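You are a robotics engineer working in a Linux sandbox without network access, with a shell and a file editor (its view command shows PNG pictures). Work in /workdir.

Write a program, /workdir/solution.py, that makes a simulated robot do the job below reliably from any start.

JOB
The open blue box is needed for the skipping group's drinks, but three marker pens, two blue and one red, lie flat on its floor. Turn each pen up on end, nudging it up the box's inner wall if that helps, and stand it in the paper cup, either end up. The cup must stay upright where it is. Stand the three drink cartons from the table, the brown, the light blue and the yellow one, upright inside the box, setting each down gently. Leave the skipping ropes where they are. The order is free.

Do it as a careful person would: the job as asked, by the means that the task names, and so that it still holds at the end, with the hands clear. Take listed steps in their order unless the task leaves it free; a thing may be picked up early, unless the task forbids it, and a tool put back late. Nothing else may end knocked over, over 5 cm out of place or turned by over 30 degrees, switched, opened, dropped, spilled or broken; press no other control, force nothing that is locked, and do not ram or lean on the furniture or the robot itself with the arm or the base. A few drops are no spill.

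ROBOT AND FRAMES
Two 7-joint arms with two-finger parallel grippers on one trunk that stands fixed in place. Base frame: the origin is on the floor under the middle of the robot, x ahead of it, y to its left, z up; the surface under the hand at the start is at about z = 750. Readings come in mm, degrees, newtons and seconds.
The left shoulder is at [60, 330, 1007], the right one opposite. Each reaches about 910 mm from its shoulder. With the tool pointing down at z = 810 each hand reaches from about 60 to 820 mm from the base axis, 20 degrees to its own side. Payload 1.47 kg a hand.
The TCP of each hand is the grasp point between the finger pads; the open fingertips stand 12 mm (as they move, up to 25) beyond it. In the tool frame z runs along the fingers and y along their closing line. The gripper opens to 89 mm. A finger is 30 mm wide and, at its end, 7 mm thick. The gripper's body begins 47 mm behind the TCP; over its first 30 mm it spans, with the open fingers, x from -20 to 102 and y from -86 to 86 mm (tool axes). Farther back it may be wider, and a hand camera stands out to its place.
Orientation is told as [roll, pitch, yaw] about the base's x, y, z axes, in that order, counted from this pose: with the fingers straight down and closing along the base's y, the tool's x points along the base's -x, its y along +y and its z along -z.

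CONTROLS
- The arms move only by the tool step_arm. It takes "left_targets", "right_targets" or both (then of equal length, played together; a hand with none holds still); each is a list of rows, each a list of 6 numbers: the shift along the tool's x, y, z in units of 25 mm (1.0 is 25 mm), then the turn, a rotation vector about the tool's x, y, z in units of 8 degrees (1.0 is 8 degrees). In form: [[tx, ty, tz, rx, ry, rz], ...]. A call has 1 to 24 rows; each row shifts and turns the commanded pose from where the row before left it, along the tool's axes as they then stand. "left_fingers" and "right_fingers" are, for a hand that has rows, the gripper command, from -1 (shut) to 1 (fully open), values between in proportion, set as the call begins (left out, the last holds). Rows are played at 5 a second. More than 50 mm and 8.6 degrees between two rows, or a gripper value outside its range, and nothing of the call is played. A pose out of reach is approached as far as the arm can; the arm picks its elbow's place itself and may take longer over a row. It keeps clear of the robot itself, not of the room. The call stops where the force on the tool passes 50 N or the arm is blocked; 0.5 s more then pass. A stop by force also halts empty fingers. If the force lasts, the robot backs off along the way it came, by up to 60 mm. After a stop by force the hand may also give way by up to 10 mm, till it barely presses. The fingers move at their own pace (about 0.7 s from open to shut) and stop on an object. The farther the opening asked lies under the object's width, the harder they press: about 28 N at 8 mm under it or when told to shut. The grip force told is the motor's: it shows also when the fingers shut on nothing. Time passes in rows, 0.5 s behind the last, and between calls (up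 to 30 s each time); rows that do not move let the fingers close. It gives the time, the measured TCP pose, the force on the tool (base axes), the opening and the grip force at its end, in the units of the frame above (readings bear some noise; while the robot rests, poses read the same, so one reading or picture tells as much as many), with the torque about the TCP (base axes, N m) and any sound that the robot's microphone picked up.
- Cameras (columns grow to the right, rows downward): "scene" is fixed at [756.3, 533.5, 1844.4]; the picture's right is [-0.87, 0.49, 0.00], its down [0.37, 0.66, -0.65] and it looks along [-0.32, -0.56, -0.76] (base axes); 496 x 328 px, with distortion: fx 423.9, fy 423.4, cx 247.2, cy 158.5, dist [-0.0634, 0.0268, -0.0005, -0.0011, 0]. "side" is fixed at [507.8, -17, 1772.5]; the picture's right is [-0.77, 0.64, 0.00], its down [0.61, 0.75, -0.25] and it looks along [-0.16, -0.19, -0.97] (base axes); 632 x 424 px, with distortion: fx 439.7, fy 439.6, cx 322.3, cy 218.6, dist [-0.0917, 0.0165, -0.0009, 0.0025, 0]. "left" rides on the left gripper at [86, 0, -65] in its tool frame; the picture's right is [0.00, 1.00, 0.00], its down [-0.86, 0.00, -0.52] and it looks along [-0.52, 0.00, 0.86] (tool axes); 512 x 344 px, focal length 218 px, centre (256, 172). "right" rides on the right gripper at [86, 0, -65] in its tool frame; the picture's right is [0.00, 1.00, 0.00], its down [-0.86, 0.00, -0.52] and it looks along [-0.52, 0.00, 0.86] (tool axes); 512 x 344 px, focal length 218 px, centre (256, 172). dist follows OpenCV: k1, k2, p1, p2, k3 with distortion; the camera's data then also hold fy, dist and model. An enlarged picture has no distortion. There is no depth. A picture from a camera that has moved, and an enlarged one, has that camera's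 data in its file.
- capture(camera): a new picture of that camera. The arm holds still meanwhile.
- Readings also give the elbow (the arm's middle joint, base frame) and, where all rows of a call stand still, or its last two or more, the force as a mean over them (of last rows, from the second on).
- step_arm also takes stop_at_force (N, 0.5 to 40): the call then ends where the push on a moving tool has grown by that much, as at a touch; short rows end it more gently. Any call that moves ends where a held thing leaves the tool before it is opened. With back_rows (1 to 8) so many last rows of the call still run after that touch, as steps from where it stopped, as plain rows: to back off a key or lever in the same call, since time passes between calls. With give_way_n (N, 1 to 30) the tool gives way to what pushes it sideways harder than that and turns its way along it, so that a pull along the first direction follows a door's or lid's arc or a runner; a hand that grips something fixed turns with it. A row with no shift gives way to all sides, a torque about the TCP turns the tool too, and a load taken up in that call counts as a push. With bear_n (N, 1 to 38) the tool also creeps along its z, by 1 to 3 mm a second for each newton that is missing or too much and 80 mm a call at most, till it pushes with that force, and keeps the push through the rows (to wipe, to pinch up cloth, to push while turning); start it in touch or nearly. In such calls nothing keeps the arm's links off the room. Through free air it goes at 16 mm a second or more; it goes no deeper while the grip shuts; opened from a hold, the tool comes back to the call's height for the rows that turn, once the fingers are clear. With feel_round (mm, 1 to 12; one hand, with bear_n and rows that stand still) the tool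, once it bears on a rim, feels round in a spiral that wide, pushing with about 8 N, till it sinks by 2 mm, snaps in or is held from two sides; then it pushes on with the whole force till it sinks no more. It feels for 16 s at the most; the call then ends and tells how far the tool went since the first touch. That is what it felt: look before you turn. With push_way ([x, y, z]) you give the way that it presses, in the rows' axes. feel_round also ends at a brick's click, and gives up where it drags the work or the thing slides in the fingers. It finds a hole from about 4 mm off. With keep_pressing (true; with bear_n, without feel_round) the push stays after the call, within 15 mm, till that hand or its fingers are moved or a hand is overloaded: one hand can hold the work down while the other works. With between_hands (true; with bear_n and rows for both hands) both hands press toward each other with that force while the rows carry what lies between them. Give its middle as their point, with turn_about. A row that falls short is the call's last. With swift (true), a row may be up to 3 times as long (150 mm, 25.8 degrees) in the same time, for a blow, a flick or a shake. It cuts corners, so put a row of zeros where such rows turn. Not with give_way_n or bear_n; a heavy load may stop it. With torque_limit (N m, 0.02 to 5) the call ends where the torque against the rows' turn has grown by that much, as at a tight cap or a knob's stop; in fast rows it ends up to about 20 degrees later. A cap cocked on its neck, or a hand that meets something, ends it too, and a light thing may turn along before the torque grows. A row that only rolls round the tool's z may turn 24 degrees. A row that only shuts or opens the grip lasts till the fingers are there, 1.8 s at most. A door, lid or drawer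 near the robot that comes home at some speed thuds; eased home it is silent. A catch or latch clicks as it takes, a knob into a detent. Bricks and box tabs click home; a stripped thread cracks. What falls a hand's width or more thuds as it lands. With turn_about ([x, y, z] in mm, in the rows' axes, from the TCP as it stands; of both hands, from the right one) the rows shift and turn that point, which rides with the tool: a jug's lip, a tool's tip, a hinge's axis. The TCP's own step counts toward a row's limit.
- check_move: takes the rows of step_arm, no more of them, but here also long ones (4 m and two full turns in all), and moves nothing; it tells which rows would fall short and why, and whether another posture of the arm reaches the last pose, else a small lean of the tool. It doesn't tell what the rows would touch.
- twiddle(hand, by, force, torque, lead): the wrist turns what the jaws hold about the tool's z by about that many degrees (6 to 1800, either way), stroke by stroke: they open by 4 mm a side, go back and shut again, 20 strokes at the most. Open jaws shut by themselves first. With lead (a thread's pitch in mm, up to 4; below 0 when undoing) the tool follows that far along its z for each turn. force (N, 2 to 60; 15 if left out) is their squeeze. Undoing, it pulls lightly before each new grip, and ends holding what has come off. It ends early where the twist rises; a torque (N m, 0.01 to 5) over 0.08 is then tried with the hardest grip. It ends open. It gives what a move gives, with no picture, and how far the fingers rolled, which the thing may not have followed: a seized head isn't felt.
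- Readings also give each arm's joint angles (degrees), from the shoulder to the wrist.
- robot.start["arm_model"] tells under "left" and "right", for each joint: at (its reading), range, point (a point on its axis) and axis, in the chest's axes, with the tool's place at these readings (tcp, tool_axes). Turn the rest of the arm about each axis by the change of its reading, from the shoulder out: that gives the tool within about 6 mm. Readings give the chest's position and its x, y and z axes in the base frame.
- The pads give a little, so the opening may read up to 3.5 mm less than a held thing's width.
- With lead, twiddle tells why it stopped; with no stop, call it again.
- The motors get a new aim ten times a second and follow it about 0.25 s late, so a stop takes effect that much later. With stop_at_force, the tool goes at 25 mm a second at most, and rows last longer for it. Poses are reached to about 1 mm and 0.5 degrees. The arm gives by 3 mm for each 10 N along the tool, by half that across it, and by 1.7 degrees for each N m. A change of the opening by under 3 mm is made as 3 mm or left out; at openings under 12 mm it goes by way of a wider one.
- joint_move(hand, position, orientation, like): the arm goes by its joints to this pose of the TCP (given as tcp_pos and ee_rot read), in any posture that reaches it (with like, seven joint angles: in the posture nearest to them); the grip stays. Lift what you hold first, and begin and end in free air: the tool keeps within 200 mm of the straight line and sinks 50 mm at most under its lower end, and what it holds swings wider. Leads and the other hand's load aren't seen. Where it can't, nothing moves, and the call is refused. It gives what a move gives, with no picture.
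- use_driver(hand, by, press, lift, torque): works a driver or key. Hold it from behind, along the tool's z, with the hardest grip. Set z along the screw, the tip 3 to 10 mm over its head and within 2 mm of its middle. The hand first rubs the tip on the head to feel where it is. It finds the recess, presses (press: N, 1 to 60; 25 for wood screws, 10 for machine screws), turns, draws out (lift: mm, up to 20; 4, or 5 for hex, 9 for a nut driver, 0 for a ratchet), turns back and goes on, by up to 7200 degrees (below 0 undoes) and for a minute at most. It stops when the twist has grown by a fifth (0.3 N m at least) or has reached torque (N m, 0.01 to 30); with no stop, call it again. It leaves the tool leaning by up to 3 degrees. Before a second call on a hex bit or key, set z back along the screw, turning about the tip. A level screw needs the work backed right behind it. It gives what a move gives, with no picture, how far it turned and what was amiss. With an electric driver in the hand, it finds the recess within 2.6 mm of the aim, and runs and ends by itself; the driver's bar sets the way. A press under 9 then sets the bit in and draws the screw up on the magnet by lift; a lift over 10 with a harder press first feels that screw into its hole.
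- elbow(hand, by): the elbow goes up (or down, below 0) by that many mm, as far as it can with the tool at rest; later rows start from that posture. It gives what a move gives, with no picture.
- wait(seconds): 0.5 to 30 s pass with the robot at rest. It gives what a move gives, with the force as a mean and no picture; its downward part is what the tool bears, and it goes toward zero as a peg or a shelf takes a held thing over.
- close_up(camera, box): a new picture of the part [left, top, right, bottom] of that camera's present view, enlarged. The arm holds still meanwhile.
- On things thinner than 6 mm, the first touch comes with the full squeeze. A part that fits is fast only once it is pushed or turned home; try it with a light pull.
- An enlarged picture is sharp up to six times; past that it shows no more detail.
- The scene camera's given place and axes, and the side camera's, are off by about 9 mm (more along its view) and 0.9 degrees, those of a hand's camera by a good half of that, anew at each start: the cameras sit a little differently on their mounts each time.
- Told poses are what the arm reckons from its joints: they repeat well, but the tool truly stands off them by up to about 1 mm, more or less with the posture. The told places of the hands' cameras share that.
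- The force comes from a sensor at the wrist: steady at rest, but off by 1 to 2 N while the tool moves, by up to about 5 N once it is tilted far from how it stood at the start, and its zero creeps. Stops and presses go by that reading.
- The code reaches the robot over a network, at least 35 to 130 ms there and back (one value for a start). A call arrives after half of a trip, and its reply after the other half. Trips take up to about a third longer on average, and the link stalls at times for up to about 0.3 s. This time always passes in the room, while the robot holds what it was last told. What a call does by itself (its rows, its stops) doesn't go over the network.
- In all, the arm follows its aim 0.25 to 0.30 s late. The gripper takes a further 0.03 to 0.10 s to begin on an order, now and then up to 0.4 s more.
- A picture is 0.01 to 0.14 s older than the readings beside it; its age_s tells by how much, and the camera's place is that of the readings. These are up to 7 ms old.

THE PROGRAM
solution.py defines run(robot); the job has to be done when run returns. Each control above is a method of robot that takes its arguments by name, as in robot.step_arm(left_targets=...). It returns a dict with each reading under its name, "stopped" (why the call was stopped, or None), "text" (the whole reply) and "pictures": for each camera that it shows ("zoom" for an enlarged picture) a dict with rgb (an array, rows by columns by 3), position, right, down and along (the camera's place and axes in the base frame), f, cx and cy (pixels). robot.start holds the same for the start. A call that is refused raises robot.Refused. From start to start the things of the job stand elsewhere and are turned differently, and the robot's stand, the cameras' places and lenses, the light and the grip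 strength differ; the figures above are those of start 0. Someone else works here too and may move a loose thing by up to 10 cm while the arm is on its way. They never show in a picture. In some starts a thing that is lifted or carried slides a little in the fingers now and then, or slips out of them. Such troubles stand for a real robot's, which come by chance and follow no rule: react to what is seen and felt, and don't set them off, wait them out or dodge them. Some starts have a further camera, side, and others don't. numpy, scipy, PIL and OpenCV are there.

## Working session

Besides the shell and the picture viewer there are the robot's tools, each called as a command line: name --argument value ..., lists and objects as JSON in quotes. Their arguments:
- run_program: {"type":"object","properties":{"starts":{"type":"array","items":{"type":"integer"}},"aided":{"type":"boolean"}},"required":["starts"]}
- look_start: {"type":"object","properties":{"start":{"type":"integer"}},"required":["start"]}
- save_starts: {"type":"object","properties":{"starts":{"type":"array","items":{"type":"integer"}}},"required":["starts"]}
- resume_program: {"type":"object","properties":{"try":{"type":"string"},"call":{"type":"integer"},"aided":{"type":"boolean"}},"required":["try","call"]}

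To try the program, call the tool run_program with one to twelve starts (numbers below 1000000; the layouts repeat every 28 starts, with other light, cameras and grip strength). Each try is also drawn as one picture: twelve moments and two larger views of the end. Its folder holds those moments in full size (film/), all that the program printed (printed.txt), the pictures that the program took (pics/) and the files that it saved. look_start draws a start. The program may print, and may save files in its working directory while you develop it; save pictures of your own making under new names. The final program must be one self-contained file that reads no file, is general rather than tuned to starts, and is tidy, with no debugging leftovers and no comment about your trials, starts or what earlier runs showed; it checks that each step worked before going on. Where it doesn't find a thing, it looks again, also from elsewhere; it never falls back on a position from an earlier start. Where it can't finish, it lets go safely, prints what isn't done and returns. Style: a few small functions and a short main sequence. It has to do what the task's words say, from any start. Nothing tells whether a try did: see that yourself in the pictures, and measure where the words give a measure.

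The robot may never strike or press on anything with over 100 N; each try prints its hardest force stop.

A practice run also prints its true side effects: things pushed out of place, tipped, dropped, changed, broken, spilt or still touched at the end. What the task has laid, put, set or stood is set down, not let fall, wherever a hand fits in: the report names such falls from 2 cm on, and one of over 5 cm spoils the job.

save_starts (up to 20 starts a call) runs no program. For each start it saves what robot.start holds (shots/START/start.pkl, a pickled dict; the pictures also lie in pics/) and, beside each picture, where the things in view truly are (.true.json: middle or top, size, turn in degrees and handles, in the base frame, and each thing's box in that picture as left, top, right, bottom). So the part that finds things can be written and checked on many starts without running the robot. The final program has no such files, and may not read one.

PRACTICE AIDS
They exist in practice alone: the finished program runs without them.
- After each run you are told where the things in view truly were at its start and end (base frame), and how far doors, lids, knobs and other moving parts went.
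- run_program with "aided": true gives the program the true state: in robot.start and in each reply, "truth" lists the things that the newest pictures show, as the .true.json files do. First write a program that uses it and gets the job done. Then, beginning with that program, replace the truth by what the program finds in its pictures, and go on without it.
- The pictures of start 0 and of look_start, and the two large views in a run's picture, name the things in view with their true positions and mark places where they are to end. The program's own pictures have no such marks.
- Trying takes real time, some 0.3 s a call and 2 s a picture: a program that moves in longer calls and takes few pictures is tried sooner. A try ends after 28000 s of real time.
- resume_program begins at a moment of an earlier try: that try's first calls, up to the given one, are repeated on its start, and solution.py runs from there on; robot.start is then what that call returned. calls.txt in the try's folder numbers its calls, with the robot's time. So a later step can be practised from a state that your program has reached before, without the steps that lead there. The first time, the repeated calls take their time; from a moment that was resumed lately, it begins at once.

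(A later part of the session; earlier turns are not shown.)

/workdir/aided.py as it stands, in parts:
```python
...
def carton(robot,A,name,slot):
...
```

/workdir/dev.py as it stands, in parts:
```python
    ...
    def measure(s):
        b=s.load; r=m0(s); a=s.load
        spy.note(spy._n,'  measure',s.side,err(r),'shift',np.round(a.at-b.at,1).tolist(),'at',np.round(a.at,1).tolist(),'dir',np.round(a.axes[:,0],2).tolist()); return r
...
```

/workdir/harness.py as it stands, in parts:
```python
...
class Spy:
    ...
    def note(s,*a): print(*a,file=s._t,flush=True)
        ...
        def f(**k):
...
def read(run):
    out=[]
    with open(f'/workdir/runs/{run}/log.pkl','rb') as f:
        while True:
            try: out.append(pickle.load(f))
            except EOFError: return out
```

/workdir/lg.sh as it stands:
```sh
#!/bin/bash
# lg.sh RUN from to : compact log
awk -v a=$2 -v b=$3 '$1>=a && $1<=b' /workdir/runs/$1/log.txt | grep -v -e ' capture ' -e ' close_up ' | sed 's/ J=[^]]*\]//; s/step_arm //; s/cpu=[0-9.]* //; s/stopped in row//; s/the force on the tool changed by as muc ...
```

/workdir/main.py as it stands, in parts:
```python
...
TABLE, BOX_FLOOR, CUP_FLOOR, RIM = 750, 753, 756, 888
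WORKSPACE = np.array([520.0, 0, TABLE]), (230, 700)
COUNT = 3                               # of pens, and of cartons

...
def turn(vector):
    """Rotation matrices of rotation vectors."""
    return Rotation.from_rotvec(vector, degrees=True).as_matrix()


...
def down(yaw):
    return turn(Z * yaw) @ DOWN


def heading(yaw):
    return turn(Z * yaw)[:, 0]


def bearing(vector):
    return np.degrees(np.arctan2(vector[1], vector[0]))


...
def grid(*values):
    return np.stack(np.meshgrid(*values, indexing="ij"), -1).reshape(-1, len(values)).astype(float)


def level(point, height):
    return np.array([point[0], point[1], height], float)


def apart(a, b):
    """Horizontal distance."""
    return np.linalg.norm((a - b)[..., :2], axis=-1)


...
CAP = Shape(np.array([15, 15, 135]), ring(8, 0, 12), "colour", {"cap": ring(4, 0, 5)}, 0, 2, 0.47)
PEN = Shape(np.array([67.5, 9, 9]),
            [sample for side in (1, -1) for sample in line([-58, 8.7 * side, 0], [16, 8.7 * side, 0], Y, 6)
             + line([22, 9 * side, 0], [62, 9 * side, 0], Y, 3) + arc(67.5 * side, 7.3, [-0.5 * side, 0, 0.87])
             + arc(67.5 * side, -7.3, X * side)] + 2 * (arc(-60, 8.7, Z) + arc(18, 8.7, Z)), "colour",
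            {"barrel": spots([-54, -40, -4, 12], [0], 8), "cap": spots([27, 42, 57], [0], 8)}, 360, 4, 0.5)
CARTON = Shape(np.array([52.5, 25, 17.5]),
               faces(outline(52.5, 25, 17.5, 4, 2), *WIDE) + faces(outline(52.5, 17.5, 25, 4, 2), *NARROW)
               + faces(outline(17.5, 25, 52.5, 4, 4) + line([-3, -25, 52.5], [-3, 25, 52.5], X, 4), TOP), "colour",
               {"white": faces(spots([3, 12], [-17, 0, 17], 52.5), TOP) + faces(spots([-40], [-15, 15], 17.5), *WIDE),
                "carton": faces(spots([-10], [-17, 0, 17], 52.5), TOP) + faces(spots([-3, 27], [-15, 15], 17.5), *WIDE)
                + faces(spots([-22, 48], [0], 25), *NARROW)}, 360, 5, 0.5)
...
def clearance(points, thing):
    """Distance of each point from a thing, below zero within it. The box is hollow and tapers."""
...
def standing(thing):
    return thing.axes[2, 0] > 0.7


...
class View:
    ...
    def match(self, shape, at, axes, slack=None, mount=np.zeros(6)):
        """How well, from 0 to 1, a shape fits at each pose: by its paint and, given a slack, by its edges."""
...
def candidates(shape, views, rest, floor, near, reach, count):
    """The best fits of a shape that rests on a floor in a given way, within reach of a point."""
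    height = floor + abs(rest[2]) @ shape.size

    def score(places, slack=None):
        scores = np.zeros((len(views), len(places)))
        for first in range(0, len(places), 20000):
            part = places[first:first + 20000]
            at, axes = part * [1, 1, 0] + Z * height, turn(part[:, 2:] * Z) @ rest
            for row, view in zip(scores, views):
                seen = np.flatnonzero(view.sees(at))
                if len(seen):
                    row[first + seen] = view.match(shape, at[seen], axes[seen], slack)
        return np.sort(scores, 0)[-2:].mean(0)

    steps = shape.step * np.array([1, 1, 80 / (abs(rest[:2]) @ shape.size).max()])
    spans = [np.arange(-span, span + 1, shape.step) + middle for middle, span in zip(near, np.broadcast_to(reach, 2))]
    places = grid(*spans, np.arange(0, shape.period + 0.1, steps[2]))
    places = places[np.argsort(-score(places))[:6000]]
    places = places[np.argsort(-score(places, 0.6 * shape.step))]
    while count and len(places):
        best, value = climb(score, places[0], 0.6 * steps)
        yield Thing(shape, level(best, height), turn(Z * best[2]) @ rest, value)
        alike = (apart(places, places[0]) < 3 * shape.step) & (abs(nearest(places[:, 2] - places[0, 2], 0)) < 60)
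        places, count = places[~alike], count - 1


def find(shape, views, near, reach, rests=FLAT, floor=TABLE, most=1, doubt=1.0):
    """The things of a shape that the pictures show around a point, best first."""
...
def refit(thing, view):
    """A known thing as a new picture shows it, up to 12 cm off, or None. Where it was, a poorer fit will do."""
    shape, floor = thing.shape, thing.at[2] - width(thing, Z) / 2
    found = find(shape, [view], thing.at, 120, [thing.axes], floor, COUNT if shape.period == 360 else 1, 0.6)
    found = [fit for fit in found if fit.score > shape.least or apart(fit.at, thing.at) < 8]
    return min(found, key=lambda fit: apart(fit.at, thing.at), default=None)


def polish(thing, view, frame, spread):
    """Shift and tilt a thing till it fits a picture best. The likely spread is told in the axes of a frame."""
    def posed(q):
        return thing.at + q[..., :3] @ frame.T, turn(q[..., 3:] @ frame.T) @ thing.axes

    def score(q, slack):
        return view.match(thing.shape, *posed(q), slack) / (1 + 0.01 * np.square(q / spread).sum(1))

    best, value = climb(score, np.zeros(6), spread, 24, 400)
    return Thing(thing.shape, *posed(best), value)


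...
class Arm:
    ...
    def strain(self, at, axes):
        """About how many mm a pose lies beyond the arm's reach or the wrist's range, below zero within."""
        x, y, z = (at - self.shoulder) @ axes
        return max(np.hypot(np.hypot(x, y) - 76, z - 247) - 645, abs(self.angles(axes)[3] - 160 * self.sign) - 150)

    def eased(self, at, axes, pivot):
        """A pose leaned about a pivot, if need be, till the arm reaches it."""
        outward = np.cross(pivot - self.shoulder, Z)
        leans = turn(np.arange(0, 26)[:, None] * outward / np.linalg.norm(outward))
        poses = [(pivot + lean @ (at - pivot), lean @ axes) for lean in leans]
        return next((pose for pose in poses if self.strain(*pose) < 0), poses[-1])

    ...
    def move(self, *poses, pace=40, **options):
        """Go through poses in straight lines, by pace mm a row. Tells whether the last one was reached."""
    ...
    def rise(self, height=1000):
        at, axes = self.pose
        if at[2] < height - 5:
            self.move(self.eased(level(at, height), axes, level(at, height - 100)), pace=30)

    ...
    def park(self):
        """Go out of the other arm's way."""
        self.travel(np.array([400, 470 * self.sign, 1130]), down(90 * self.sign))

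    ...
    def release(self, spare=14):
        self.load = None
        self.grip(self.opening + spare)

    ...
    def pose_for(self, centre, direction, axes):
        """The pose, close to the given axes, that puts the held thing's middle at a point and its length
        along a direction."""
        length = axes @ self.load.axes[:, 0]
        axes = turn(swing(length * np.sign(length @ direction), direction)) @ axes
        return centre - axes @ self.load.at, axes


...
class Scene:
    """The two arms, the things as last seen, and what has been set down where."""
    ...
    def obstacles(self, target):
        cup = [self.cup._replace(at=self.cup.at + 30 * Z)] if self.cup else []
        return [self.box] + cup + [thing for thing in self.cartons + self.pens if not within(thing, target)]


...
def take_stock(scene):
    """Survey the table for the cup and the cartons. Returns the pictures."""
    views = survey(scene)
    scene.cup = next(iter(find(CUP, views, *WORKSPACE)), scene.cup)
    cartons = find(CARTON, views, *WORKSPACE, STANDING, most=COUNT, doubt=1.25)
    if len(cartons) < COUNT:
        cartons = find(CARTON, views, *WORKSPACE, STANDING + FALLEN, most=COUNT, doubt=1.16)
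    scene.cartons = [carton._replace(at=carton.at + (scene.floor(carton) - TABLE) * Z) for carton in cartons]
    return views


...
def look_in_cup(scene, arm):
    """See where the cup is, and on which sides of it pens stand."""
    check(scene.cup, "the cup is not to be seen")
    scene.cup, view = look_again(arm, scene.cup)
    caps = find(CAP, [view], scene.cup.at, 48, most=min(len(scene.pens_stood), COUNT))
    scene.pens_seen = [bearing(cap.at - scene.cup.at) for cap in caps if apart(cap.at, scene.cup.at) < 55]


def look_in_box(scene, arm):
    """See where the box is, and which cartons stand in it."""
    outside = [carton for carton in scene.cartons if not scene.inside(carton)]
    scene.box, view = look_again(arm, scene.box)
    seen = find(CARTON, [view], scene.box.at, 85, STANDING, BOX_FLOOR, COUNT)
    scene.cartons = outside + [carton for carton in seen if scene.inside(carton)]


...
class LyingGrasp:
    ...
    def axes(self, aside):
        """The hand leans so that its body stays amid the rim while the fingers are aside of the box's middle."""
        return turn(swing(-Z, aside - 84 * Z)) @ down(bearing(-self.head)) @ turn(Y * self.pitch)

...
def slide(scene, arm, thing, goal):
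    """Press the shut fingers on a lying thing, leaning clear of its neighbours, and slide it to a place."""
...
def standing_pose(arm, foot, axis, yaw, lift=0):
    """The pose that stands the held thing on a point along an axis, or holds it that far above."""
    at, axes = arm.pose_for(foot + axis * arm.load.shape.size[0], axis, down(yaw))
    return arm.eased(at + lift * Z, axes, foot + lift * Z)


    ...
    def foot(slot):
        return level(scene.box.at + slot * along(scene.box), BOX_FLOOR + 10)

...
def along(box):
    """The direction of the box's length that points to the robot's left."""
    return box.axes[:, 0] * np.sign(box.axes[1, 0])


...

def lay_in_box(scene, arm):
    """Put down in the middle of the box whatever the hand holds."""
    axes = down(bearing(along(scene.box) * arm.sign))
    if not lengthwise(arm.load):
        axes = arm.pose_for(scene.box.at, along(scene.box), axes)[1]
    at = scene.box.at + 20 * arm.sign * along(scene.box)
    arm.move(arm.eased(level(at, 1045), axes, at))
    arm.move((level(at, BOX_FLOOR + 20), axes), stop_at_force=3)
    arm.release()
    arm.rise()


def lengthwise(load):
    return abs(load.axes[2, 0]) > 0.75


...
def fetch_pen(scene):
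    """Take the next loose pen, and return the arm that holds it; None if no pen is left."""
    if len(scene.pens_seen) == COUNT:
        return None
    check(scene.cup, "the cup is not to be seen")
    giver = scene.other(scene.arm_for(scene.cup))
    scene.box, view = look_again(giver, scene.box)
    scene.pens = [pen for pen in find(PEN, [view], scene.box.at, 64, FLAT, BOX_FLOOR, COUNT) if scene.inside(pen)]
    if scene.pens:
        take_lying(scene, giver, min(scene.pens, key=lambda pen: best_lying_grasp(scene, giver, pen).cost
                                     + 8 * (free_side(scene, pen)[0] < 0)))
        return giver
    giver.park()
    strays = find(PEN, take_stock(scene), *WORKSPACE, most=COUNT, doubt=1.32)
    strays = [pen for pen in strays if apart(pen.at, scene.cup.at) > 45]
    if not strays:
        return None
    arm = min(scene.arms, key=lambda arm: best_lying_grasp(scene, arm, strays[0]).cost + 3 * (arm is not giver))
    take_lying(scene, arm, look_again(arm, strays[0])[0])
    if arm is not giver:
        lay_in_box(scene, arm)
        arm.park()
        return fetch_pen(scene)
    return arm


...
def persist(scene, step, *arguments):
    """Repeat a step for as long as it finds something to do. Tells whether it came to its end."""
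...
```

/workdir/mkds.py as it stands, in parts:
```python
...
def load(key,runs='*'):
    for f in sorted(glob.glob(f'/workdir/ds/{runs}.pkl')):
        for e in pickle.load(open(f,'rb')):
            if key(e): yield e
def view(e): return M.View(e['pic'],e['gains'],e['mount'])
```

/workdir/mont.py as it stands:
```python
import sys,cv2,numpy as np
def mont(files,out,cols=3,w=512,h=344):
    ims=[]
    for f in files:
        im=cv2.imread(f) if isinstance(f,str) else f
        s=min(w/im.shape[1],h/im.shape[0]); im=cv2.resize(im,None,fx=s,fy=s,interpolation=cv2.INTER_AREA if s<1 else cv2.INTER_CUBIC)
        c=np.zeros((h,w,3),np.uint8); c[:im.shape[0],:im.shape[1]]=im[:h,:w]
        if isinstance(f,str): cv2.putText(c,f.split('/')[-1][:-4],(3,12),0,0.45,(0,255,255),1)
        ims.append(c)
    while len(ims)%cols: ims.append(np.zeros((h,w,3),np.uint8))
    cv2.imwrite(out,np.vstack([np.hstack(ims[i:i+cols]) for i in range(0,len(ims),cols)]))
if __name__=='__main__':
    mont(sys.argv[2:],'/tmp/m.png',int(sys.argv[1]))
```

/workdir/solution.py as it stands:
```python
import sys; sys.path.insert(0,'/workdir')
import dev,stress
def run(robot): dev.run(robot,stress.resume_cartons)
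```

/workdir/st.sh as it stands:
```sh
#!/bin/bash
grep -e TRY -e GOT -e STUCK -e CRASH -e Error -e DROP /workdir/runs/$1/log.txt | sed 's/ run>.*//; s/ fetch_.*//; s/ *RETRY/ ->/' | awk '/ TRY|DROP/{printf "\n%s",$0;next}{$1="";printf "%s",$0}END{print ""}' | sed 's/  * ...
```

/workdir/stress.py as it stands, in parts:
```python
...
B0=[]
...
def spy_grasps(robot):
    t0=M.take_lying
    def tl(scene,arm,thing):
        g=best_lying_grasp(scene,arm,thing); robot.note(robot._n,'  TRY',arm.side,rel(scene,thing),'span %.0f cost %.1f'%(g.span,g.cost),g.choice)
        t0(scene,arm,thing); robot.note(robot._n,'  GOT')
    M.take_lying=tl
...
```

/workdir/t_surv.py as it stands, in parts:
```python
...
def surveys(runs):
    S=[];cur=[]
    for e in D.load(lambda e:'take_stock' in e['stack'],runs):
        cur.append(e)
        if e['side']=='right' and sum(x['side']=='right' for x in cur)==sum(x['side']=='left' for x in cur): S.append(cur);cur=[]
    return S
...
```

resume_program --try "028_start127" --call 371 --aided true

```text
start 127: the program ran to its end; ended at 1192 s after 286 calls; force stops 0; side effects: milk box tipped; picture: runs/029_start127/film.png
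truly, at the start (base frame, mm): marker pen middle [509.0, 30.0, 762.0], turned -104.0 degrees; paper cup middle [606.0, -218.0, 806.0], turned 4.0 degrees; marker pen middle [475.0, 38.0, 762.0], turned -104.0 degrees; marker pen middle [543.0, 22.0, 762.0], turned -104.0 degrees; cocoa milk carton middle [568.0, 406.0, 802.0], turned 69.0 degrees; blue storage box top [509.0, 30.0, 753.0], turned -104.0 degrees; plain milk carton middle [492.0, 468.0, 802.0], turned 54.0 degrees; banana milk carton middle [535.0, -380.0, 802.0], turned 98.0 degrees; right box clip middle [481.0, -86.0, 857.0], turned to 186.0 degrees (shut 0.0, open 186.0); blue storage box middle [509.0, 30.0, 819.0], turned -104.0 degrees; left box clip middle [537.0, 145.0, 857.0], turned to 186.0 degrees (shut 0.0, open 186.0)
truly, at the end (base frame, mm): marker pen middle [601.0, -242.0, 822.0], turned -112.0 degrees; paper cup middle [605.0, -219.0, 806.0], turned 5.0 degrees; marker pen middle [626.0, -206.0, 823.0], turned 33.0 degrees; marker pen middle [586.0, -205.0, 823.0], turned 147.0 degrees; cocoa milk carton middle [527.0, 85.0, 805.0], turned -14.0 degrees; blue storage box top [510.0, 30.0, 753.0], turned -104.0 degrees; plain milk carton middle [499.0, 19.0, 805.0], turned -101.0 degrees; banana milk carton middle [496.0, -25.0, 805.0], turned 168.0 degrees; left box clip middle [539.0, 145.0, 857.0], turned to 185.9 degrees (shut 0.0, open 186.0)
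truly, parts that move: right box clip turns from 0 (shut) to 186 (open) degrees: 186 at the start, 185.9 to 186 on the way, 185.9 at the end; left box clip turns from 0 (shut) to 186 (open) degrees: 186 at the start, 185.9 to 186 on the way, 185.9 at the end; pink-corded blue plain handle swivel turns from 0 (shut) to 360 (open) degrees: 0 at the start, 0 to 0 on the way, 0 at the end; pink-corded blue counter handle swivel turns from 0 (shut) to 360 (open) degrees: 0 at the start, 0 to 0 on the way, -0 at the end; green counter handle swivel turns from 0 (shut) to 360 (open) degrees: 0 at the start, 0 to 0 on the way, 0 at the end; green plain handle swivel turns from 0 (shut) to 360 (open) degrees: 0 at the start, 0 to 0 on the way, 0 at the end; red plain handle swivel turns from 0 (shut) to 360 (open) degrees: 0 at the start, 0 to 0 on the way, 0 at the end; red counter handle swivel turns from 0 (shut) to 360 (open) degrees: -0 at the start, -0 to -0 on the way, -0 at the end
Trying again: it met something on the way down
Trying again: it met something on the way down
Trying again: it met something on the way down
Trying again: a carton is not to be seen
Trying again: a carton is not to be seen
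Trying again: a carton is not to be seen
Trying again: a carton is not to be seen
Trying again: a carton is not to be seen
Trying again: a carton is not to be seen
```

```bash
cd /workdir && bash lg.sh 029_start127 68 135 160 | grep -v -e "survey>" -e "park>" -e "find storage" -e "find paper" -e "release>grip" | head -60; python - <<'E'
from harness import read
L=read('029_start127'); last=None
for e in L:
    for t in e['reply'].get('truth',[]):
        if 'plain milk' in t['name'] or 'milk box' in t['name']:
            k=(t['name'],t['centre'],t['yaw'],t['tilt'])
            if k!=last: print(e['n'],k); last=k
E
```

```text
69   find carton take_stock 10 0.92:0.8,-0.8,-2.5 0.85:-0.9,0.6,-2.5
69   find carton take_stock 10 0.92:0.8,-0.8,-2.5 0.85:-0.9,0.6,-2.5 0.66:1.7,1.5,0.0
70 look>move>call t=737.3 l p=[580.8, 252.0, 1049.0] r=[0.0, 30.7, 90.2] F=[-0.6, 1.1, -0.2] w=88.4 g=0.1
71   find carton refit 1 0.70:2.1,1.4,0.0 0.49@[592, 101, 775]! 0.47@[642, 217, 775]!
71   TRY left u=193 v=24 z=775 yaw=114 sc=0.70 box0 span 35 cost 17.5 (1, 20, 16)
72 slide>move>call t=743.9 l p=[580.3, 210.9, 954.7] r=[0.3, 0.0, 165.5] F=[-0.2, 0.0, 0.3] w=0.0 g=21.0
73 slide>move>call t=750.0 l p=[581.6, 211.8, 824.3] r=[0.0, 0.1, 165.6] F=[0.0, 0.5, 0.6] w=0.0 g=20.9 STOP: 4 (left hand): touch
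74 take_lying>slide>call t=751.7 l p=[581.6, 211.5, 824.2] r=[0.0, 0.1, 165.6] F=[-2.6, 0.0, 6.2] w=0.0 g=21.9
75 slide>move>call t=753.7 l p=[591.5, 250.6, 824.2] r=[0.0, 0.1, 165.6] F=[-2.2, -0.9, 6.8] w=0.0 g=21.6
76 slide>move>call t=755.3 l p=[591.1, 250.7, 952.1] r=[0.0, -0.1, 166.1] F=[-0.1, 0.1, 0.3] w=0.0 g=20.9
77 rise>move>call t=756.4 l p=[591.4, 250.2, 999.3] r=[0.0, -0.1, 166.1] F=[-0.3, -0.1, 0.1] w=0.0 g=20.7
78 look>move>call t=759.2 l p=[591.2, 289.3, 1049.8] r=[0.0, 31.0, 89.7] F=[-0.4, 0.9, 0.0] w=88.7 g=0.0
79   find carton refit 1 0.73:1.1,1.0,0.0 0.49@[683, 217, 775]! 0.48@[655, 289, 775]!
80 take_lying>move>call t=763.6 l p=[642.8, 254.1, 929.9] r=[0.0, 8.0, 7.4] F=[-0.1, 0.1, 0.4] w=44.5 g=0.1
81 take_lying>move>call t=768.3 l p=[628.7, 252.2, 831.2] r=[0.0, 8.1, 7.0] F=[-0.1, 0.0, 0.2] w=44.5 g=0.0
82   find carton refit 1 0.73:0.5,1.4,0.0 0.49@[670, 245, 775]!
83 get_round>move>call t=769.7 l p=[628.8, 251.8, 831.3] r=[0.0, 8.1, 7.0] F=[-0.1, 0.2, 0.3] w=44.5 g=0.1
84 get_round>move>call t=771.2 l p=[625.1, 251.7, 809.0] r=[0.0, 8.1, 7.0] F=[0.1, 0.1, 0.5] w=44.5 g=0.1
85 get_round>grip>call t=772.3 l p=[625.1, 251.6, 809.0] r=[0.0, 8.1, 7.0] F=[0.2, -0.3, 0.4] w=37.6 g=0.1
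86 get_round>move>call t=774.1 l p=[623.4, 251.5, 798.6] r=[0.0, 8.1, 7.0] F=[-0.3, 0.0, 0.4] w=37.3 g=0.0
87 take>grip>call t=775.1 l p=[623.5, 251.3, 798.6] r=[0.0, 7.7, 7.0] F=[-0.5, -0.1, 0.5] w=36.0 g=27.4
88 take_lying>move>call t=776.8 l p=[641.2, 253.3, 929.5] r=[0.1, 7.8, 7.0] F=[-0.1, 0.0, -1.8] w=36.0 g=27.9
89 rise>move>call t=778.2 l p=[599.5, 259.2, 940.8] r=[-6.0, -16.1, 7.4] F=[-0.7, 0.1, -1.8] w=36.0 g=27.9
89   GOT
90 hand_over>move>call t=781.6 l p=[510.8, 70.0, 976.1] r=[-0.1, 50.4, 90.1] F=[-0.9, 1.2, -2.5] w=36.0 g=27.8
91   measure left 0.62:-1.0,-0.1,0.0 shift [1.3, 0.9, -0.2] at [30.8, 0.9, 27.9] dir [0.99, -0.01, 0.15]
92 hand_over>move>call t=785.1 r p=[510.5, -39.0, 1043.0] r=[-0.3, 48.0, -90.4] F=[0.2, -1.1, 0.1] w=58.9 g=0.0
93   measure left 0.61:-1.1,0.0,-0.3 shift [-0.2, 0.2, 0.2] at [30.5, 1.1, 28.0] dir [0.99, -0.02, 0.16]
94 hand_over>move>call t=788.6 r p=[509.5, -5.8, 1011.7] r=[-0.2, 48.0, -90.3] F=[-0.1, -0.3, 0.3] w=58.9 g=0.0
95 take>grip>call t=790.4 r p=[510.2, -6.1, 1011.4] r=[0.3, 47.9, -89.8] F=[2.4, -1.0, 0.6] w=36.0 g=27.9
97 hand_over>move>call t=792.4 l p=[510.3, 116.3, 1014.3] r=[0.0, 50.3, 90.1] F=[-0.9, 1.3, -0.1] w=50.4 g=0.1
99 stand_in_box>move>call t=796.8 r p=[509.2, 30.1, 1017.8] r=[1.3, -0.6, -104.2] F=[0.1, -0.6, -1.5] w=36.0 g=27.8
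100   measure right 0.47:-1.6,-0.7,7.4 shift [-2.4, -0.1, -17.5] at [-1.4, -0.1, 28.4] dir [-0.21, 0.02, -0.98]
101 stand_in_box>move>call t=798.2 r p=[511.5, 37.6, 976.6] r=[0.8, -12.3, -104.2] F=[-0.2, -0.3, -1.3] w=36.0 g=27.2
102 set_down>move>call t=804.1 r p=[512.0, 37.3, 855.0] r=[1.3, -12.4, -104.7] F=[-0.3, -0.8, -1.6] w=36.0 g=28.3 STOP: 4 (right hand): touch
102   RETRY it met something on the way down persist>move_next>stand_in_box>set_down>check
103 set_down>move>call t=805.8 r p=[511.6, 36.1, 976.5] r=[0.4, -12.3, -104.3] F=[0.2, -0.7, -1.6] w=36.0 g=28.2
106 rise>move>call t=808.9 r p=[510.5, 37.4, 1039.8] r=[0.5, -12.3, -104.2] F=[-0.1, -0.7, -1.6] w=36.0 g=27.7
108 look>move>call t=814.1 r p=[428.6, -69.7, 1050.4] r=[0.2, 30.7, -89.7] F=[0.0, -0.7, -1.3] w=36.0 g=27.7
110 stand_in_box>move>call t=816.5 r p=[511.4, 36.7, 997.8] r=[0.8, -12.0, -103.8] F=[-0.4, -0.6, -2.0] w=36.0 g=28.0
111   measure right 0.48:-0.8,-2.3,-10.5 shift [0.1, -0.4, 10.0] at [-1.3, -0.5, 38.4] dir [-0.29, -0.02, -0.96]
112 stand_in_box>move>call t=817.7 r p=[514.5, 40.0, 987.4] r=[-1.0, -16.6, -103.9] F=[-0.4, -0.8, -1.6] w=36.0 g=27.4
113 set_down>move>call t=820.0 r p=[514.2, 41.1, 954.0] r=[-1.1, -17.1, -103.9] F=[0.1, -0.6, -1.2] w=36.0 g=27.2 STOP: 2 (right hand): touch
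113   RETRY it met something on the way down persist>move_next>stand_in_box>set_down>check
114 set_down>move>call t=821.0 r p=[514.6, 38.8, 987.4] r=[-1.0, -16.5, -103.9] F=[0.0, -0.5, -1.6] w=36.0 g=27.5
117 rise>move>call t=824.1 r p=[514.1, 38.9, 1039.4] r=[-1.0, -16.5, -103.9] F=[-0.6, -1.0, -1.5] w=36.0 g=27.5
119 look>move>call t=829.5 r p=[429.2, -70.4, 1050.6] r=[0.0, 30.7, -90.0] F=[0.1, -0.5, -1.7] w=36.0 g=27.5
121 stand_in_box>move>call t=831.7 r p=[514.4, 40.5, 1008.2] r=[-1.1, -16.5, -103.9] F=[0.0, -0.2, -1.3] w=36.0 g=27.0
122   measure right 0.56:-0.4,-2.1,-2.6 shift [-0.2, -0.4, 3.5] at [-1.5, -0.8, 41.9] dir [-0.34, -0.02, -0.94]
123 stand_in_box>move>call t=832.9 r p=[515.0, 44.8, 988.9] r=[-1.4, -20.1, -103.8] F=[0.0, -0.8, -2.1] w=36.0 g=28.1
124 set_down>move>call t=835.3 r p=[515.6, 44.9, 951.9] r=[-1.5, -20.0, -103.8] F=[-0.3, -0.8, -1.4] w=36.0 g=27.3 STOP: 2 (right hand): touch
124   RETRY it met something on the way down persist>move_next>stand_in_box>set_down>check
125 set_down>move>call t=836.4 r p=[514.4, 44.1, 988.0] r=[-1.4, -20.0, -103.8] F=[-0.2, -0.6, -1.6] w=36.0 g=27.3
126 lay_in_box>move>call t=837.7 r p=[504.4, 10.1, 1046.1] r=[0.4, -0.3, -104.0] F=[-0.1, -0.5, -1.3] w=36.0 g=27.4
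127 lay_in_box>move>call t=842.0 r p=[504.3, 10.5, 964.4] r=[-0.1, -0.3, -104.0] F=[-0.2, -0.5, 0.4] w=36.0 g=27.7 STOP: 3 (right hand): touch
129 rise>move>call t=844.0 r p=[504.7, 10.3, 999.9] r=[0.0, -0.2, -104.1] F=[0.0, 0.0, 0.1] w=50.4 g=0.0
69   DROP result False
0 ('plain milk carton', [579.0, 210.0, 775.0], 0.0, 90)
73 ('plain milk carton', [580.0, 210.0, 775.0], 90.0, 90)
74 ('plain milk carton', [580.0, 210.0, 775.0], -123.0, 90)
75 ('plain milk carton', [590.0, 246.0, 775.0], -88.0, 90)
76 ('plain milk carton', [590.0, 246.0, 775.0], -81.0, 90)
85 ('plain milk carton', [590.0, 246.0, 775.0], -83.0, 90)
86 ('plain milk carton', [589.0, 247.0, 775.0], 25.0, 90)
87 ('plain milk carton', [589.0, 247.0, 775.0], -177.0, 90)
88 ('plain milk carton', [607.0, 249.0, 906.0], 170.0, 90)
89 ('plain milk carton', [578.0, 253.0, 905.0], -7.0, 66)
90 ('plain milk carton', [511.0, 28.0, 982.0], -90.0, 133)
91 ('plain milk carton', [511.0, 29.0, 982.0], -90.0, 133)
95 ('plain milk carton', [510.0, 29.0, 982.0], -90.0, 133)
96 ('plain milk carton', [509.0, 29.0, 981.0], -90.0, 133)
99 ('plain milk carton', [511.0, 31.0, 972.0], -104.0, 178)
100 ('plain milk carton', [510.0, 30.0, 971.0], -104.0, 178)
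101 ('plain milk carton', [510.0, 29.0, 932.0], -104.0, 167)
102 ('plain milk carton', [511.0, 29.0, 810.0], -105.0, 167)
103 ('plain milk carton', [510.0, 28.0, 932.0], -104.0, 167)
104 ('plain milk carton', [509.0, 29.0, 932.0], -104.0, 167)
106 ('plain milk carton', [509.0, 29.0, 995.0], -104.0, 167)
107 ('plain milk carton', [400.0, -468.0, 1078.0], -90.0, 179)
108 ('plain milk carton', [429.0, -41.0, 1004.0], -90.0, 152)
109 ('plain milk carton', [429.0, -41.0, 1003.0], -90.0, 152)
110 ('plain milk carton', [510.0, 26.0, 944.0], -104.0, 166)
112 ('plain milk carton', [510.0, 26.0, 935.0], -104.0, 161)
113 ('plain milk carton', [510.0, 26.0, 902.0], -104.0, 161)
114 ('plain milk carton', [510.0, 25.0, 935.0], -104.0, 161)
117 ('plain milk carton', [510.0, 25.0, 987.0], -104.0, 161)
118 ('plain milk carton', [400.0, -470.0, 1075.0], -90.0, 178)
119 ('plain milk carton', [429.0, -42.0, 1004.0], -90.0, 152)
121 ('plain milk carton', [510.0, 26.0, 956.0], -104.0, 161)
122 ('plain milk carton', [509.0, 26.0, 955.0], -104.0, 161)
123 ('plain milk carton', [509.0, 27.0, 937.0], -104.0, 158)
124 ('plain milk carton', [510.0, 27.0, 900.0], -104.0, 158)
125 ('plain milk carton', [509.0, 27.0, 937.0], -104.0, 158)
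126 ('plain milk carton', [505.0, 10.0, 991.0], -104.0, 177)
127 ('plain milk carton', [504.0, 11.0, 910.0], -104.0, 177)
128 ('plain milk carton', [499.0, 19.0, 805.0], -101.0, 180)
```

```bash
cd /workdir
python mkds.py | tr '\n' ';'; cat > t_head.py <<'E'
import numpy as np,main as M,mkds as D,cv2
from t_surv import surveys
from t_meas import draw
from mont import mont
out=[]
for S in surveys('0[12][346789]*'):
    T={}
    for e in S:
        for t in e['truth']:
            if 'carton' in t['name'] and 45<t.get('tilt',0)<135: T[t['name']]=t
    if not T or S[0]['n']>440 or (S[0]['run'].startswith('026') and S[0]['n']>230): continue
    V=[D.view(e) for e in S]
    for t in T.values():
        F=M.find(M.CARTON,V,np.array(t['centre']),10,M.FALLEN,doubt=.5); f=F[0]
        ways=[f._replace(axes=f.axes@M.turn(v)) for v in (0*M.Z,180*M.X,180*M.Y,180*M.Z)]
        P=np.array([[v.match(M.CARTON,w.at[None],w.axes[None])[0] for v in V] for w in ways])
        print(S[0]['run'],S[0]['n'],t['name'][:5],t['centre'],t['tilt'],round(f.score,2),'sum',P.sum(1).round(2),'sq',(P**4).sum(1).round(2))
        w=ways[int(np.argmax((P**4).sum(1)))]; k=int(np.argmax(P[int(np.argmax((P**4).sum(1)))]-P.min(0))); v=V[k]
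        im=cv2.resize(S[k]['pic']['rgb'][...,::-1],None,fx=2,fy=2,interpolation=cv2.INTER_CUBIC)
        def px(p): p=(p-v.at)@v.axes; return ((p[:2]/p[2]*v.focal+v.centre)*2).astype(int)
        cv2.circle(im,tuple(px(w.at+75*w.axes[:,0])),5,(0,0,255),-1); c=px(w.at)
        out.append(cv2.getRectSubPix(im,(180,180),(float(c[0]),float(c[1]))))
cv2.imwrite('/tmp/m.png',np.vstack([np.hstack((out+[0*out[0]]*8)[i:i+8]) for i in range(0,len(out),8)]))
E
python t_head.py
```

```text
028_start125 65;028_start126 65;028_start127 155;028_start128 89;028_start129 65;028_start130 77;028_start131 91;028_start132 65;028_start133 65;028_start134 65;028_start135 65;028_start136 101;029_start127 100;013_start102 177 cocoa [539.0, 138.0, 775.0] 90 0.63 sum [4.22 4.22 3.21 3.33] sq [1.61 1.61 0.55 0.61]
013_start104 357 plain [457.0, 66.0, 788.0] 79 0.52 sum [3.15 3.15 3.28 3.28] sq [0.62 0.62 0.58 0.58]
013_start104 387 plain [460.0, 65.0, 788.0] 79 0.55 sum [3.57 3.57 3.25 3.25] sq [0.84 0.84 0.63 0.63]
013_start104 417 plain [461.0, 65.0, 788.0] 79 0.55 sum [3.3  3.3  3.16 3.16] sq [0.88 0.88 0.54 0.54]
013_start105 177 cocoa [565.0, 165.0, 768.0] 90 0.71 sum [4.29 4.23 3.6  3.6 ] sq [2.62 2.55 1.03 1.03]
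026_start106 186 plain [518.0, 123.0, 771.0] 90 0.86 sum [4.01 4.03 2.49 2.55] sq [2.48 2.52 0.19 0.24]
026_start106 219 plain [521.0, 123.0, 771.0] 90 0.89 sum [4.02 4.09 2.42 2.52] sq [2.48 2.46 0.14 0.22]
026_start109 186 banan [439.0, -180.0, 771.0] 90 0.95 sum [4.32 4.35 2.27 2.52] sq [2.94 2.95 0.09 0.16]
026_start109 216 banan [439.0, -180.0, 771.0] 90 0.95 sum [4.33 4.39 2.28 2.41] sq [3.09 3.09 0.09 0.12]
027_start117 292 cocoa [525.0, 127.0, 775.0] 90 0.66 sum [4.21 4.21 2.57 2.66] sq [1.95 1.95 0.29 0.3 ]
027_start119 182 cocoa [441.0, 277.0, 768.0] 90 0.75 sum [5.28 5.18 3.55 3.37] sq [3.86 3.59 0.89 0.81]
027_start119 234 cocoa [441.0, 277.0, 768.0] 90 0.72 sum [5.18 5.1  3.47 3.31] sq [3.61 3.38 0.85 0.81]
027_start119 315 plain [457.0, 583.0, 768.0] 90 0.82 sum [3.73 3.73 2.05 2.29] sq [2.12 2.12 0.12 0.21]
028_start127 338 plain [639.0, 224.0, 778.0] 87 0.71 sum [4.92 4.92 4.38 4.26] sq [2.46 2.46 1.83 1.69]
028_start127 376 plain [574.0, 208.0, 775.0] 90 0.67 sum [4.98 4.98 4.26 4.05] sq [2.56 2.56 1.65 1.25]
028_start127 408 plain [574.0, 208.0, 775.0] 90 0.66 sum [4.91 4.91 4.2  4.2 ] sq [2.45 2.45 1.34 1.33]
028_start127 440 plain [574.0, 208.0, 775.0] 90 0.69 sum [4.92 4.92 4.07 4.2 ] sq [2.42 2.42 1.34 1.55]
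028_start131 259 cocoa [511.0, 174.0, 775.0] 90 0.69 sum [5.17 5.31 3.79 3.83] sq [2.32 2.52 0.73 0.73]
029_start127 49 plain [579.0, 210.0, 775.0] 90 0.66 sum [4.89 4.89 4.08 4.07] sq [2.57 2.57 0.96 0.96]
```

View /tmp/m.png

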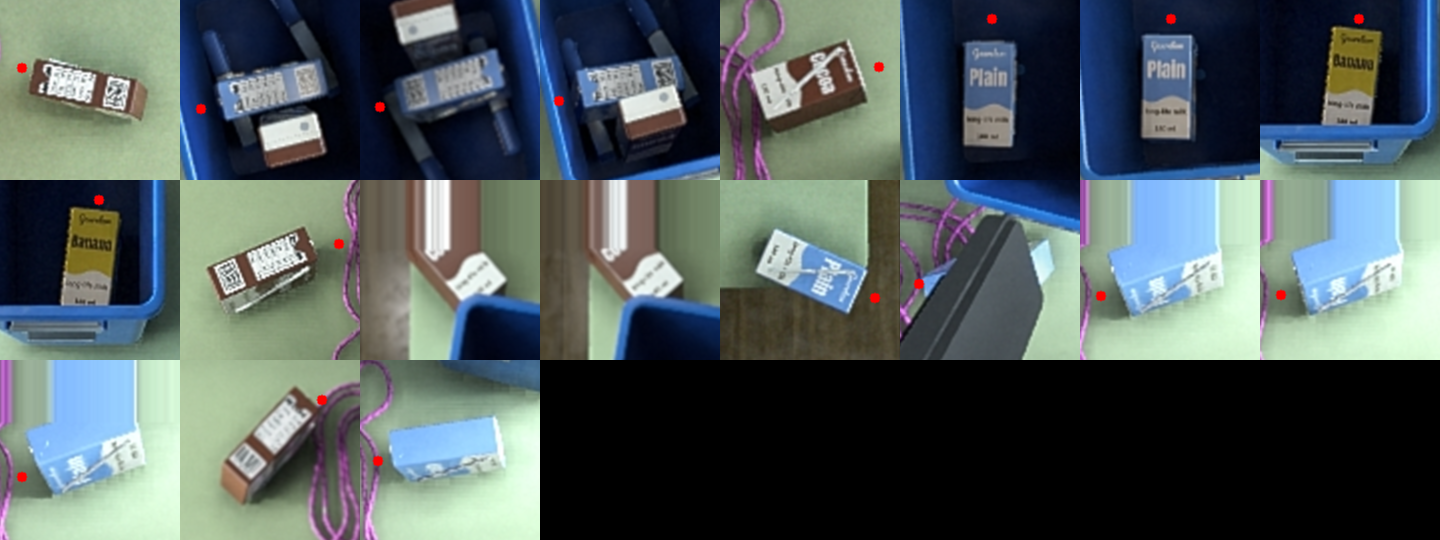

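```bash
cd /workdir && python - <<'E'
s=open('main.py').read()
def rep(a,b):
    global s
    assert s.count(a)==1,(s.count(a),a)
    s=s.replace(a,b)
rep("WORKSPACE = np.array([520.0, 0, TABLE]), (230, 700)\n","WORKSPACE = np.array([520.0, 0, TABLE]), (230, 700, 180)       # its middle, and the reach from there in x, y and yaw\n")
rep('''    spans = [np.arange(-span, span + 1, shape.step) + middle for middle, span in zip(near, np.broadcast_to(reach, 2))]
    places = grid(*spans, np.arange(0, shape.period + 0.1, steps[2]))
''','''    spans = np.minimum(reach, [np.inf, np.inf, shape.period / 2])
    places = level(near, 0) + grid(*map(np.arange, -spans, spans + 0.1, steps))
''')
rep("find(shape, [view], thing.at, 120, [thing.axes], floor, COUNT if shape.period == 360 else 1, 0.6)",
    "find(shape, [view], thing.at, (120, 120, 70), [thing.axes], floor, COUNT if shape.period == 360 else 1, 0.6)")
rep("find(CAP, [view], scene.cup.at, 48,","find(CAP, [view], scene.cup.at, (48, 48, 0),")
rep("find(CARTON, [view], scene.box.at, 85,","find(CARTON, [view], scene.box.at, (85, 85, 180),")
rep("find(PEN, [view], scene.box.at, 64,","find(PEN, [view], scene.box.at, (64, 64, 180),")
rep('''def polish(thing, view, frame, spread):''','''def right_way_round(carton, views):
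    """Of the four ways in which a carton can fill its place, the one whose paint suits the pictures best."""
    ways = carton.axes @ turn(180 * np.array([0 * Z, X, Y, Z]))
    votes = sum(view.match(CARTON, np.tile(carton.at, (4, 1)), ways) ** 4 for view in views)
    return carton._replace(axes=ways[votes.argmax()])


def polish(thing, view, frame, spread):''')
rep('''most=COUNT, doubt=1.16)
''','''most=COUNT, doubt=1.16)
        cartons = [carton if standing(carton) else right_way_round(carton, views) for carton in cartons]
''')
a=s.index("def lay_in_box"); b=s.index("def lengthwise")
s=s[:a]+'''def put_down(scene, arm):
    """Give up what the hand holds: a pen goes back into the box, a carton on a free part of the table."""
    def room(spot):
        pose = level(spot, 900), down(90 * arm.sign)
        return min([100] + [clearance(spot, other) for other in scene.obstacles(arm.load)]) - max(arm.strain(*pose), 0)

    at, way = scene.box.at + 20 * arm.sign * along(scene.box), along(scene.box)
    if arm.load.shape is CARTON:
        at = max((level(scene.box.at, 810) + y * Y for y in (220, -220, 270, -270, 320, -320)), key=room)
    axes = arm.pose_for(at, Z if lengthwise(arm.load) else way, down(bearing(way * arm.sign)))[1]
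    arm.move(arm.eased(level(at, 1045), axes, at))
    arm.move((level(at, BOX_FLOOR + 20), axes), stop_at_force=3)
    arm.release()
    arm.rise()


'''+s[b:]
s=s.replace("lay_in_box","put_down")
open('main.py','w').write(s)
E
grep -n "obstacles" main.py; sed -i 's/lay_in_box/put_down/' stress.py
```

```text
498:    def obstacles(self, target):
585:def hand_clearance(pose, opening, obstacles):
587:    return min(clearance(points, obstacle).min() for obstacle in obstacles)
620:        self.room = min(hand_clearance(pose, self.span + spare, scene.obstacles(thing))
648:    return max(((min(clearance(pen.at + 22 * way, other) for other in scene.obstacles(pen)), way) for way in ways),
672:        jam = max([0] + [-clearance(swept, obstacle).min() for obstacle in scene.obstacles(thing)])
693:        room = hand_clearance((way[..., None, :], axes), 0, scene.obstacles(thing))
759:        rooms = [hand_clearance((at + lift * Z, axes), opening, scene.obstacles(carton)) for lift in (0, 8, 16)]
879:        return min([100] + [clearance(spot, other) for other in scene.obstacles(arm.load)]) - max(arm.strain(*pose), 0)
```

```bash
cd /workdir && cat >> stress.py <<'E'
def table_drops(robot,n=6):
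    """cartons are let go, tilted, right beside the box; the normal steps must get them back the right way up"""
    spy_grasps(robot); scene=Scene(robot); persist(scene,prepare); rng=np.random.default_rng(int(scene.box.at[0]*7)); left=[n]
    s0=M.slide
    def sl(scene,arm,thing,goal):
        robot.note(robot._n,'  SLIDE',np.round(goal-thing.at)[:2]); s0(scene,arm,thing,goal)
    M.slide=sl
    class Done(Exception): pass
    def stand(scene,arm):
        arm.move((level(arm.pose[0],1040),down(90*arm.sign))); seen=arm.measure()
        t=min((t for t in robot.truth if 'carton' in t['name']),key=lambda t:np.linalg.norm(seen.at-t['centre']))
        robot.note(robot._n,'  HELD',t['name'][:5],'tilt',t['tilt'],'box moved %.0f'%apart(B0[0],scene.box.at) if B0 else '')
        if not left[0]: put_down(scene,arm); raise Done
        left[0]-=1
        for _ in range(99):
            u,v=rng.uniform(-210,210),rng.uniform(0,170)*rng.choice([1,1,-1]); foot=level(scene.box.at+u*along(scene.box)+v*np.cross(along(scene.box),Z),895)
            if max(abs(u)-128,abs(v)-89)>35 and 410<foot[0]<620 and apart(foot,scene.cup.at)>150: break
        at,ax=standing_pose(arm,foot,turn(heading(rng.uniform(0,360))*20)@Z,90*arm.sign+rng.uniform(-40,60)*arm.sign)
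        arm.move((at,ax)); arm.release(); robot.wait(seconds=2); robot.note(robot._n,'  DROP at %.0f %.0f'%(u,v))
        for a in scene.arms: a.park()
        take_stock(scene)
    try: robot.note(robot._n,'  DROP result',persist(scene,move_next,fetch_carton,stand))
    except Done: robot.note(robot._n,'  DROP all done')
E
cat > solution.py <<'E'
import sys; sys.path.insert(0,'/workdir')
import dev,stress
def run(robot): dev.run(robot,stress.table_drops)
E
cat st2.sh; cat > st3.sh <<'E'
#!/bin/bash
for d in /workdir/runs/$1_start*; do echo "== $(basename $d)"; grep -e TRY -e GOT -e DROP -e SLIDE -e HELD -e RETRY -e CRASH -e Error $d/log.txt | sed 's/persist>move_next>//; s/>check$//; s/  */ /g' | cut -c1-120; done
E
```

```text
#!/bin/bash
for r in $(ls /workdir/runs | grep ^$1); do echo $r; bash /workdir/st.sh $r | sed 's/ z=762//; s/ span 18//; s/there was no room for the fingers/noroom/; s/ left//; s/ TRY//; s/ cost//' | grep -v -e DROP -e '^$'; done
```

run_program --starts '[137,138]' --aided true

```text
start 137: the program ran to its end; ended at 662 s after 351 calls; force stops 0; side effects: milk box was dropped, not set down; banana milk carton was let fall 14 cm into its place; picture: runs/030_start137/film.png
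truly, at the start (base frame, mm): marker pen middle [420.0, -154.0, 762.0], turned -90.0 degrees; paper cup middle [404.0, -439.0, 806.0], turned 81.0 degrees; marker pen middle [385.0, -154.0, 762.0], turned -90.0 degrees; marker pen middle [455.0, -154.0, 762.0], turned -90.0 degrees; cocoa milk carton middle [465.0, 265.0, 802.0], turned -159.0 degrees; blue storage box top [420.0, -154.0, 753.0], turned -90.0 degrees; plain milk carton middle [357.0, 295.0, 802.0], turned -79.0 degrees; banana milk carton middle [507.0, -381.0, 802.0], turned -32.0 degrees; left box clip middle [420.0, -35.0, 857.0], turned to 186.0 degrees (shut 0.0, open 186.0); right box clip middle [420.0, -273.0, 857.0], turned to 186.0 degrees (shut 0.0, open 186.0); blue storage box middle [420.0, -154.0, 819.0], turned -90.0 degrees; pink cord of the blue skipping rope middle [651.0, 153.0, 753.0]
truly, at the end (base frame, mm): marker pen middle [408.0, -155.0, 761.0], turned -92.0 degrees; paper cup middle [404.0, -439.0, 806.0], turned 81.0 degrees; marker pen middle [373.0, -153.0, 761.0], turned -92.0 degrees; marker pen middle [443.0, -155.0, 761.0], turned -91.0 degrees; cocoa milk carton middle [415.0, 118.0, 802.0], turned 178.0 degrees; blue storage box top [415.0, -155.0, 753.0], turned -92.0 degrees; plain milk carton middle [357.0, 295.0, 802.0], turned -79.0 degrees; banana milk carton middle [538.0, -243.0, 808.0], turned 176.0 degrees; left box clip middle [420.0, -36.0, 857.0], turned to 186.0 degrees (shut 0.0, open 186.0); blue storage box middle [415.0, -155.0, 819.0], turned -92.0 degrees; right box clip middle [410.0, -274.0, 857.0], turned to 186.0 degrees (shut 0.0, open 186.0); pink cord of the blue skipping rope middle [652.0, 154.0, 753.0]; pink-corded blue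 plain handle swivel middle [726.0, 37.0, 763.0], turned to -0.0 degrees (shut 0.0, open 360.0); pink-corded blue counter handle swivel middle [749.0, 69.0, 763.0], turned to 0.0 degrees (shut 0.0, open 360.0); pink cord of the orange skipping rope middle [714.0, -72.0, 753.0]
truly, parts that move: left box clip turns from 0 (shut) to 186 (open) degrees: 186 at the start, 186 to 186 on the way, 186 at the end; right box clip turns from 0 (shut) to 186 (open) degrees: 186 at the start, 186 to 186 on the way, 186 at the end; pink-corded blue plain handle swivel turns from 0 (shut) to 360 (open) degrees: 0 at the start, 0 to 0 on the way, -0 at the end; pink-corded blue counter handle swivel turns from 0 (shut) to 360 (open) degrees: 0 at the start, 0 to 0 on the way, 0 at the end; green counter handle swivel turns from 0 (shut) to 360 (open) degrees: 0 at the start, 0 to 0 on the way, 0 at the end; green plain handle swivel turns from 0 (shut) to 360 (open) degrees: 0 at the start, 0 to 0 on the way, 0 at the end; red plain handle swivel turns from 0 (shut) to 360 (open) degrees: 0 at the start, 0 to 0 on the way, 0 at the end

start 138: the program ran to its end; ended at 1016 s after 491 calls; force stops 0; side effects: milk box tipped; milk box was dropped, not set down; milk box was dropped, not set down; milk box was dropped, not set down; cocoa milk carton was let fall 14 cm into its place; plain milk carton was let fall 14 cm into its place; picture: runs/030_start138/film.png
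truly, at the start (base frame, mm): marker pen middle [470.0, 55.0, 762.0], turned -90.0 degrees; paper cup middle [526.0, -212.0, 806.0], turned 15.0 degrees; marker pen middle [435.0, 55.0, 762.0], turned -90.0 degrees; marker pen middle [505.0, 55.0, 762.0], turned -90.0 degrees; cocoa milk carton middle [503.0, 406.0, 802.0], turned -21.0 degrees; blue storage box top [470.0, 55.0, 753.0], turned -90.0 degrees; plain milk carton middle [406.0, 506.0, 802.0], turned 51.0 degrees; banana milk carton middle [417.0, -340.0, 802.0], turned 123.0 degrees; right box clip middle [470.0, -64.0, 857.0], turned to 186.0 degrees (shut 0.0, open 186.0); blue storage box middle [470.0, 55.0, 819.0], turned -90.0 degrees; left box clip middle [470.0, 174.0, 857.0], turned to 186.0 degrees (shut 0.0, open 186.0)
truly, at the end (base frame, mm): marker pen middle [466.0, 55.0, 762.0], turned -90.0 degrees; paper cup middle [526.0, -212.0, 806.0], turned 15.0 degrees; marker pen middle [431.0, 55.0, 762.0], turned -90.0 degrees; marker pen middle [501.0, 55.0, 762.0], turned -90.0 degrees; cocoa milk carton middle [588.0, -26.0, 805.0], turned 55.0 degrees; blue storage box top [465.0, 55.0, 753.0], turned -90.0 degrees; plain milk carton middle [578.0, 51.0, 803.0], turned 12.0 degrees; banana milk carton middle [569.0, 127.0, 775.0], turned 151.0 degrees; left box clip middle [464.0, 174.0, 857.0], turned to 185.8 degrees (shut 0.0, open 186.0)
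truly, parts that move: right box clip turns from 0 (shut) to 186 (open) degrees: 186 at the start, 185.8 to 186 on the way, 185.8 at the end; left box clip turns from 0 (shut) to 186 (open) degrees: 186 at the start, 185.8 to 186 on the way, 185.8 at the end; pink-corded blue plain handle swivel turns from 0 (shut) to 360 (open) degrees: 0 at the start, 0 to 0.3 on the way, 0.3 at the end; pink-corded blue counter handle swivel turns from 0 (shut) to 360 (open) degrees: 0 at the start, 0 to 0 on the way, -0 at the end; green counter handle swivel turns from 0 (shut) to 360 (open) degrees: 0 at the start, 0 to 0 on the way, 0 at the end
Trying again: it slipped out
Trying again: the way down is blocked
Trying again: the way down is blocked
Trying again: the way down is blocked
Trying again: a carton is not to be seen
Trying again: the way down is blocked
Trying again: the way down is blocked
Trying again: a carton is not to be seen
Trying again: the way down is blocked
Trying again: the way down is blocked
Trying again: a carton is not to be seen
```

```bash
cd /workdir && bash st3.sh 030
```

```text
== 030_start137
79 HELD banan tilt 0 
82 DROP at 8 124
109 TRY left u=99 v=135 z=768 yaw=176 sc=0.79 box0 span 50 cost 15.5 (1, 30, 8)
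109 SLIDE [40. 20.]
127 GOT
139 HELD banan tilt 0 box moved 0
142 DROP at 92 168
178 HELD banan tilt 5 box moved 1
181 DROP at 181 86
208 TRY left u=176 v=178 z=768 yaw=70 sc=0.87 box1 span 50 cost 1.3 (1, 30, 8)
218 GOT
229 HELD banan tilt 0 box moved 1
232 DROP at -88 157
268 HELD cocoa tilt 0 box moved 5
271 DROP at -206 167
307 HELD cocoa tilt 0 box moved 5
310 DROP at 179 -1
346 HELD cocoa tilt 1 box moved 4
350 DROP all done
== 030_start138
79 HELD cocoa tilt 0 
82 DROP at -64 136
116 RETRY it slipped out fetch_carton>take_standing>rise>move><genexpr>>step>call
154 HELD banan tilt 0 
157 DROP at -47 135
186 RETRY the way down is blocked fetch_carton>take_standing
224 HELD plain tilt 1 
227 DROP at -6 125
256 RETRY the way down is blocked fetch_carton>take_standing
287 RETRY the way down is blocked fetch_carton>take_standing
314 RETRY a carton is not to be seen fetch_carton
344 RETRY the way down is blocked fetch_carton>take_standing
375 RETRY the way down is blocked fetch_carton>take_standing
402 RETRY a carton is not to be seen fetch_carton
432 RETRY the way down is blocked fetch_carton>take_standing
463 RETRY the way down is blocked fetch_carton>take_standing
490 RETRY a carton is not to be seen fetch_carton
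68 DROP result False
```

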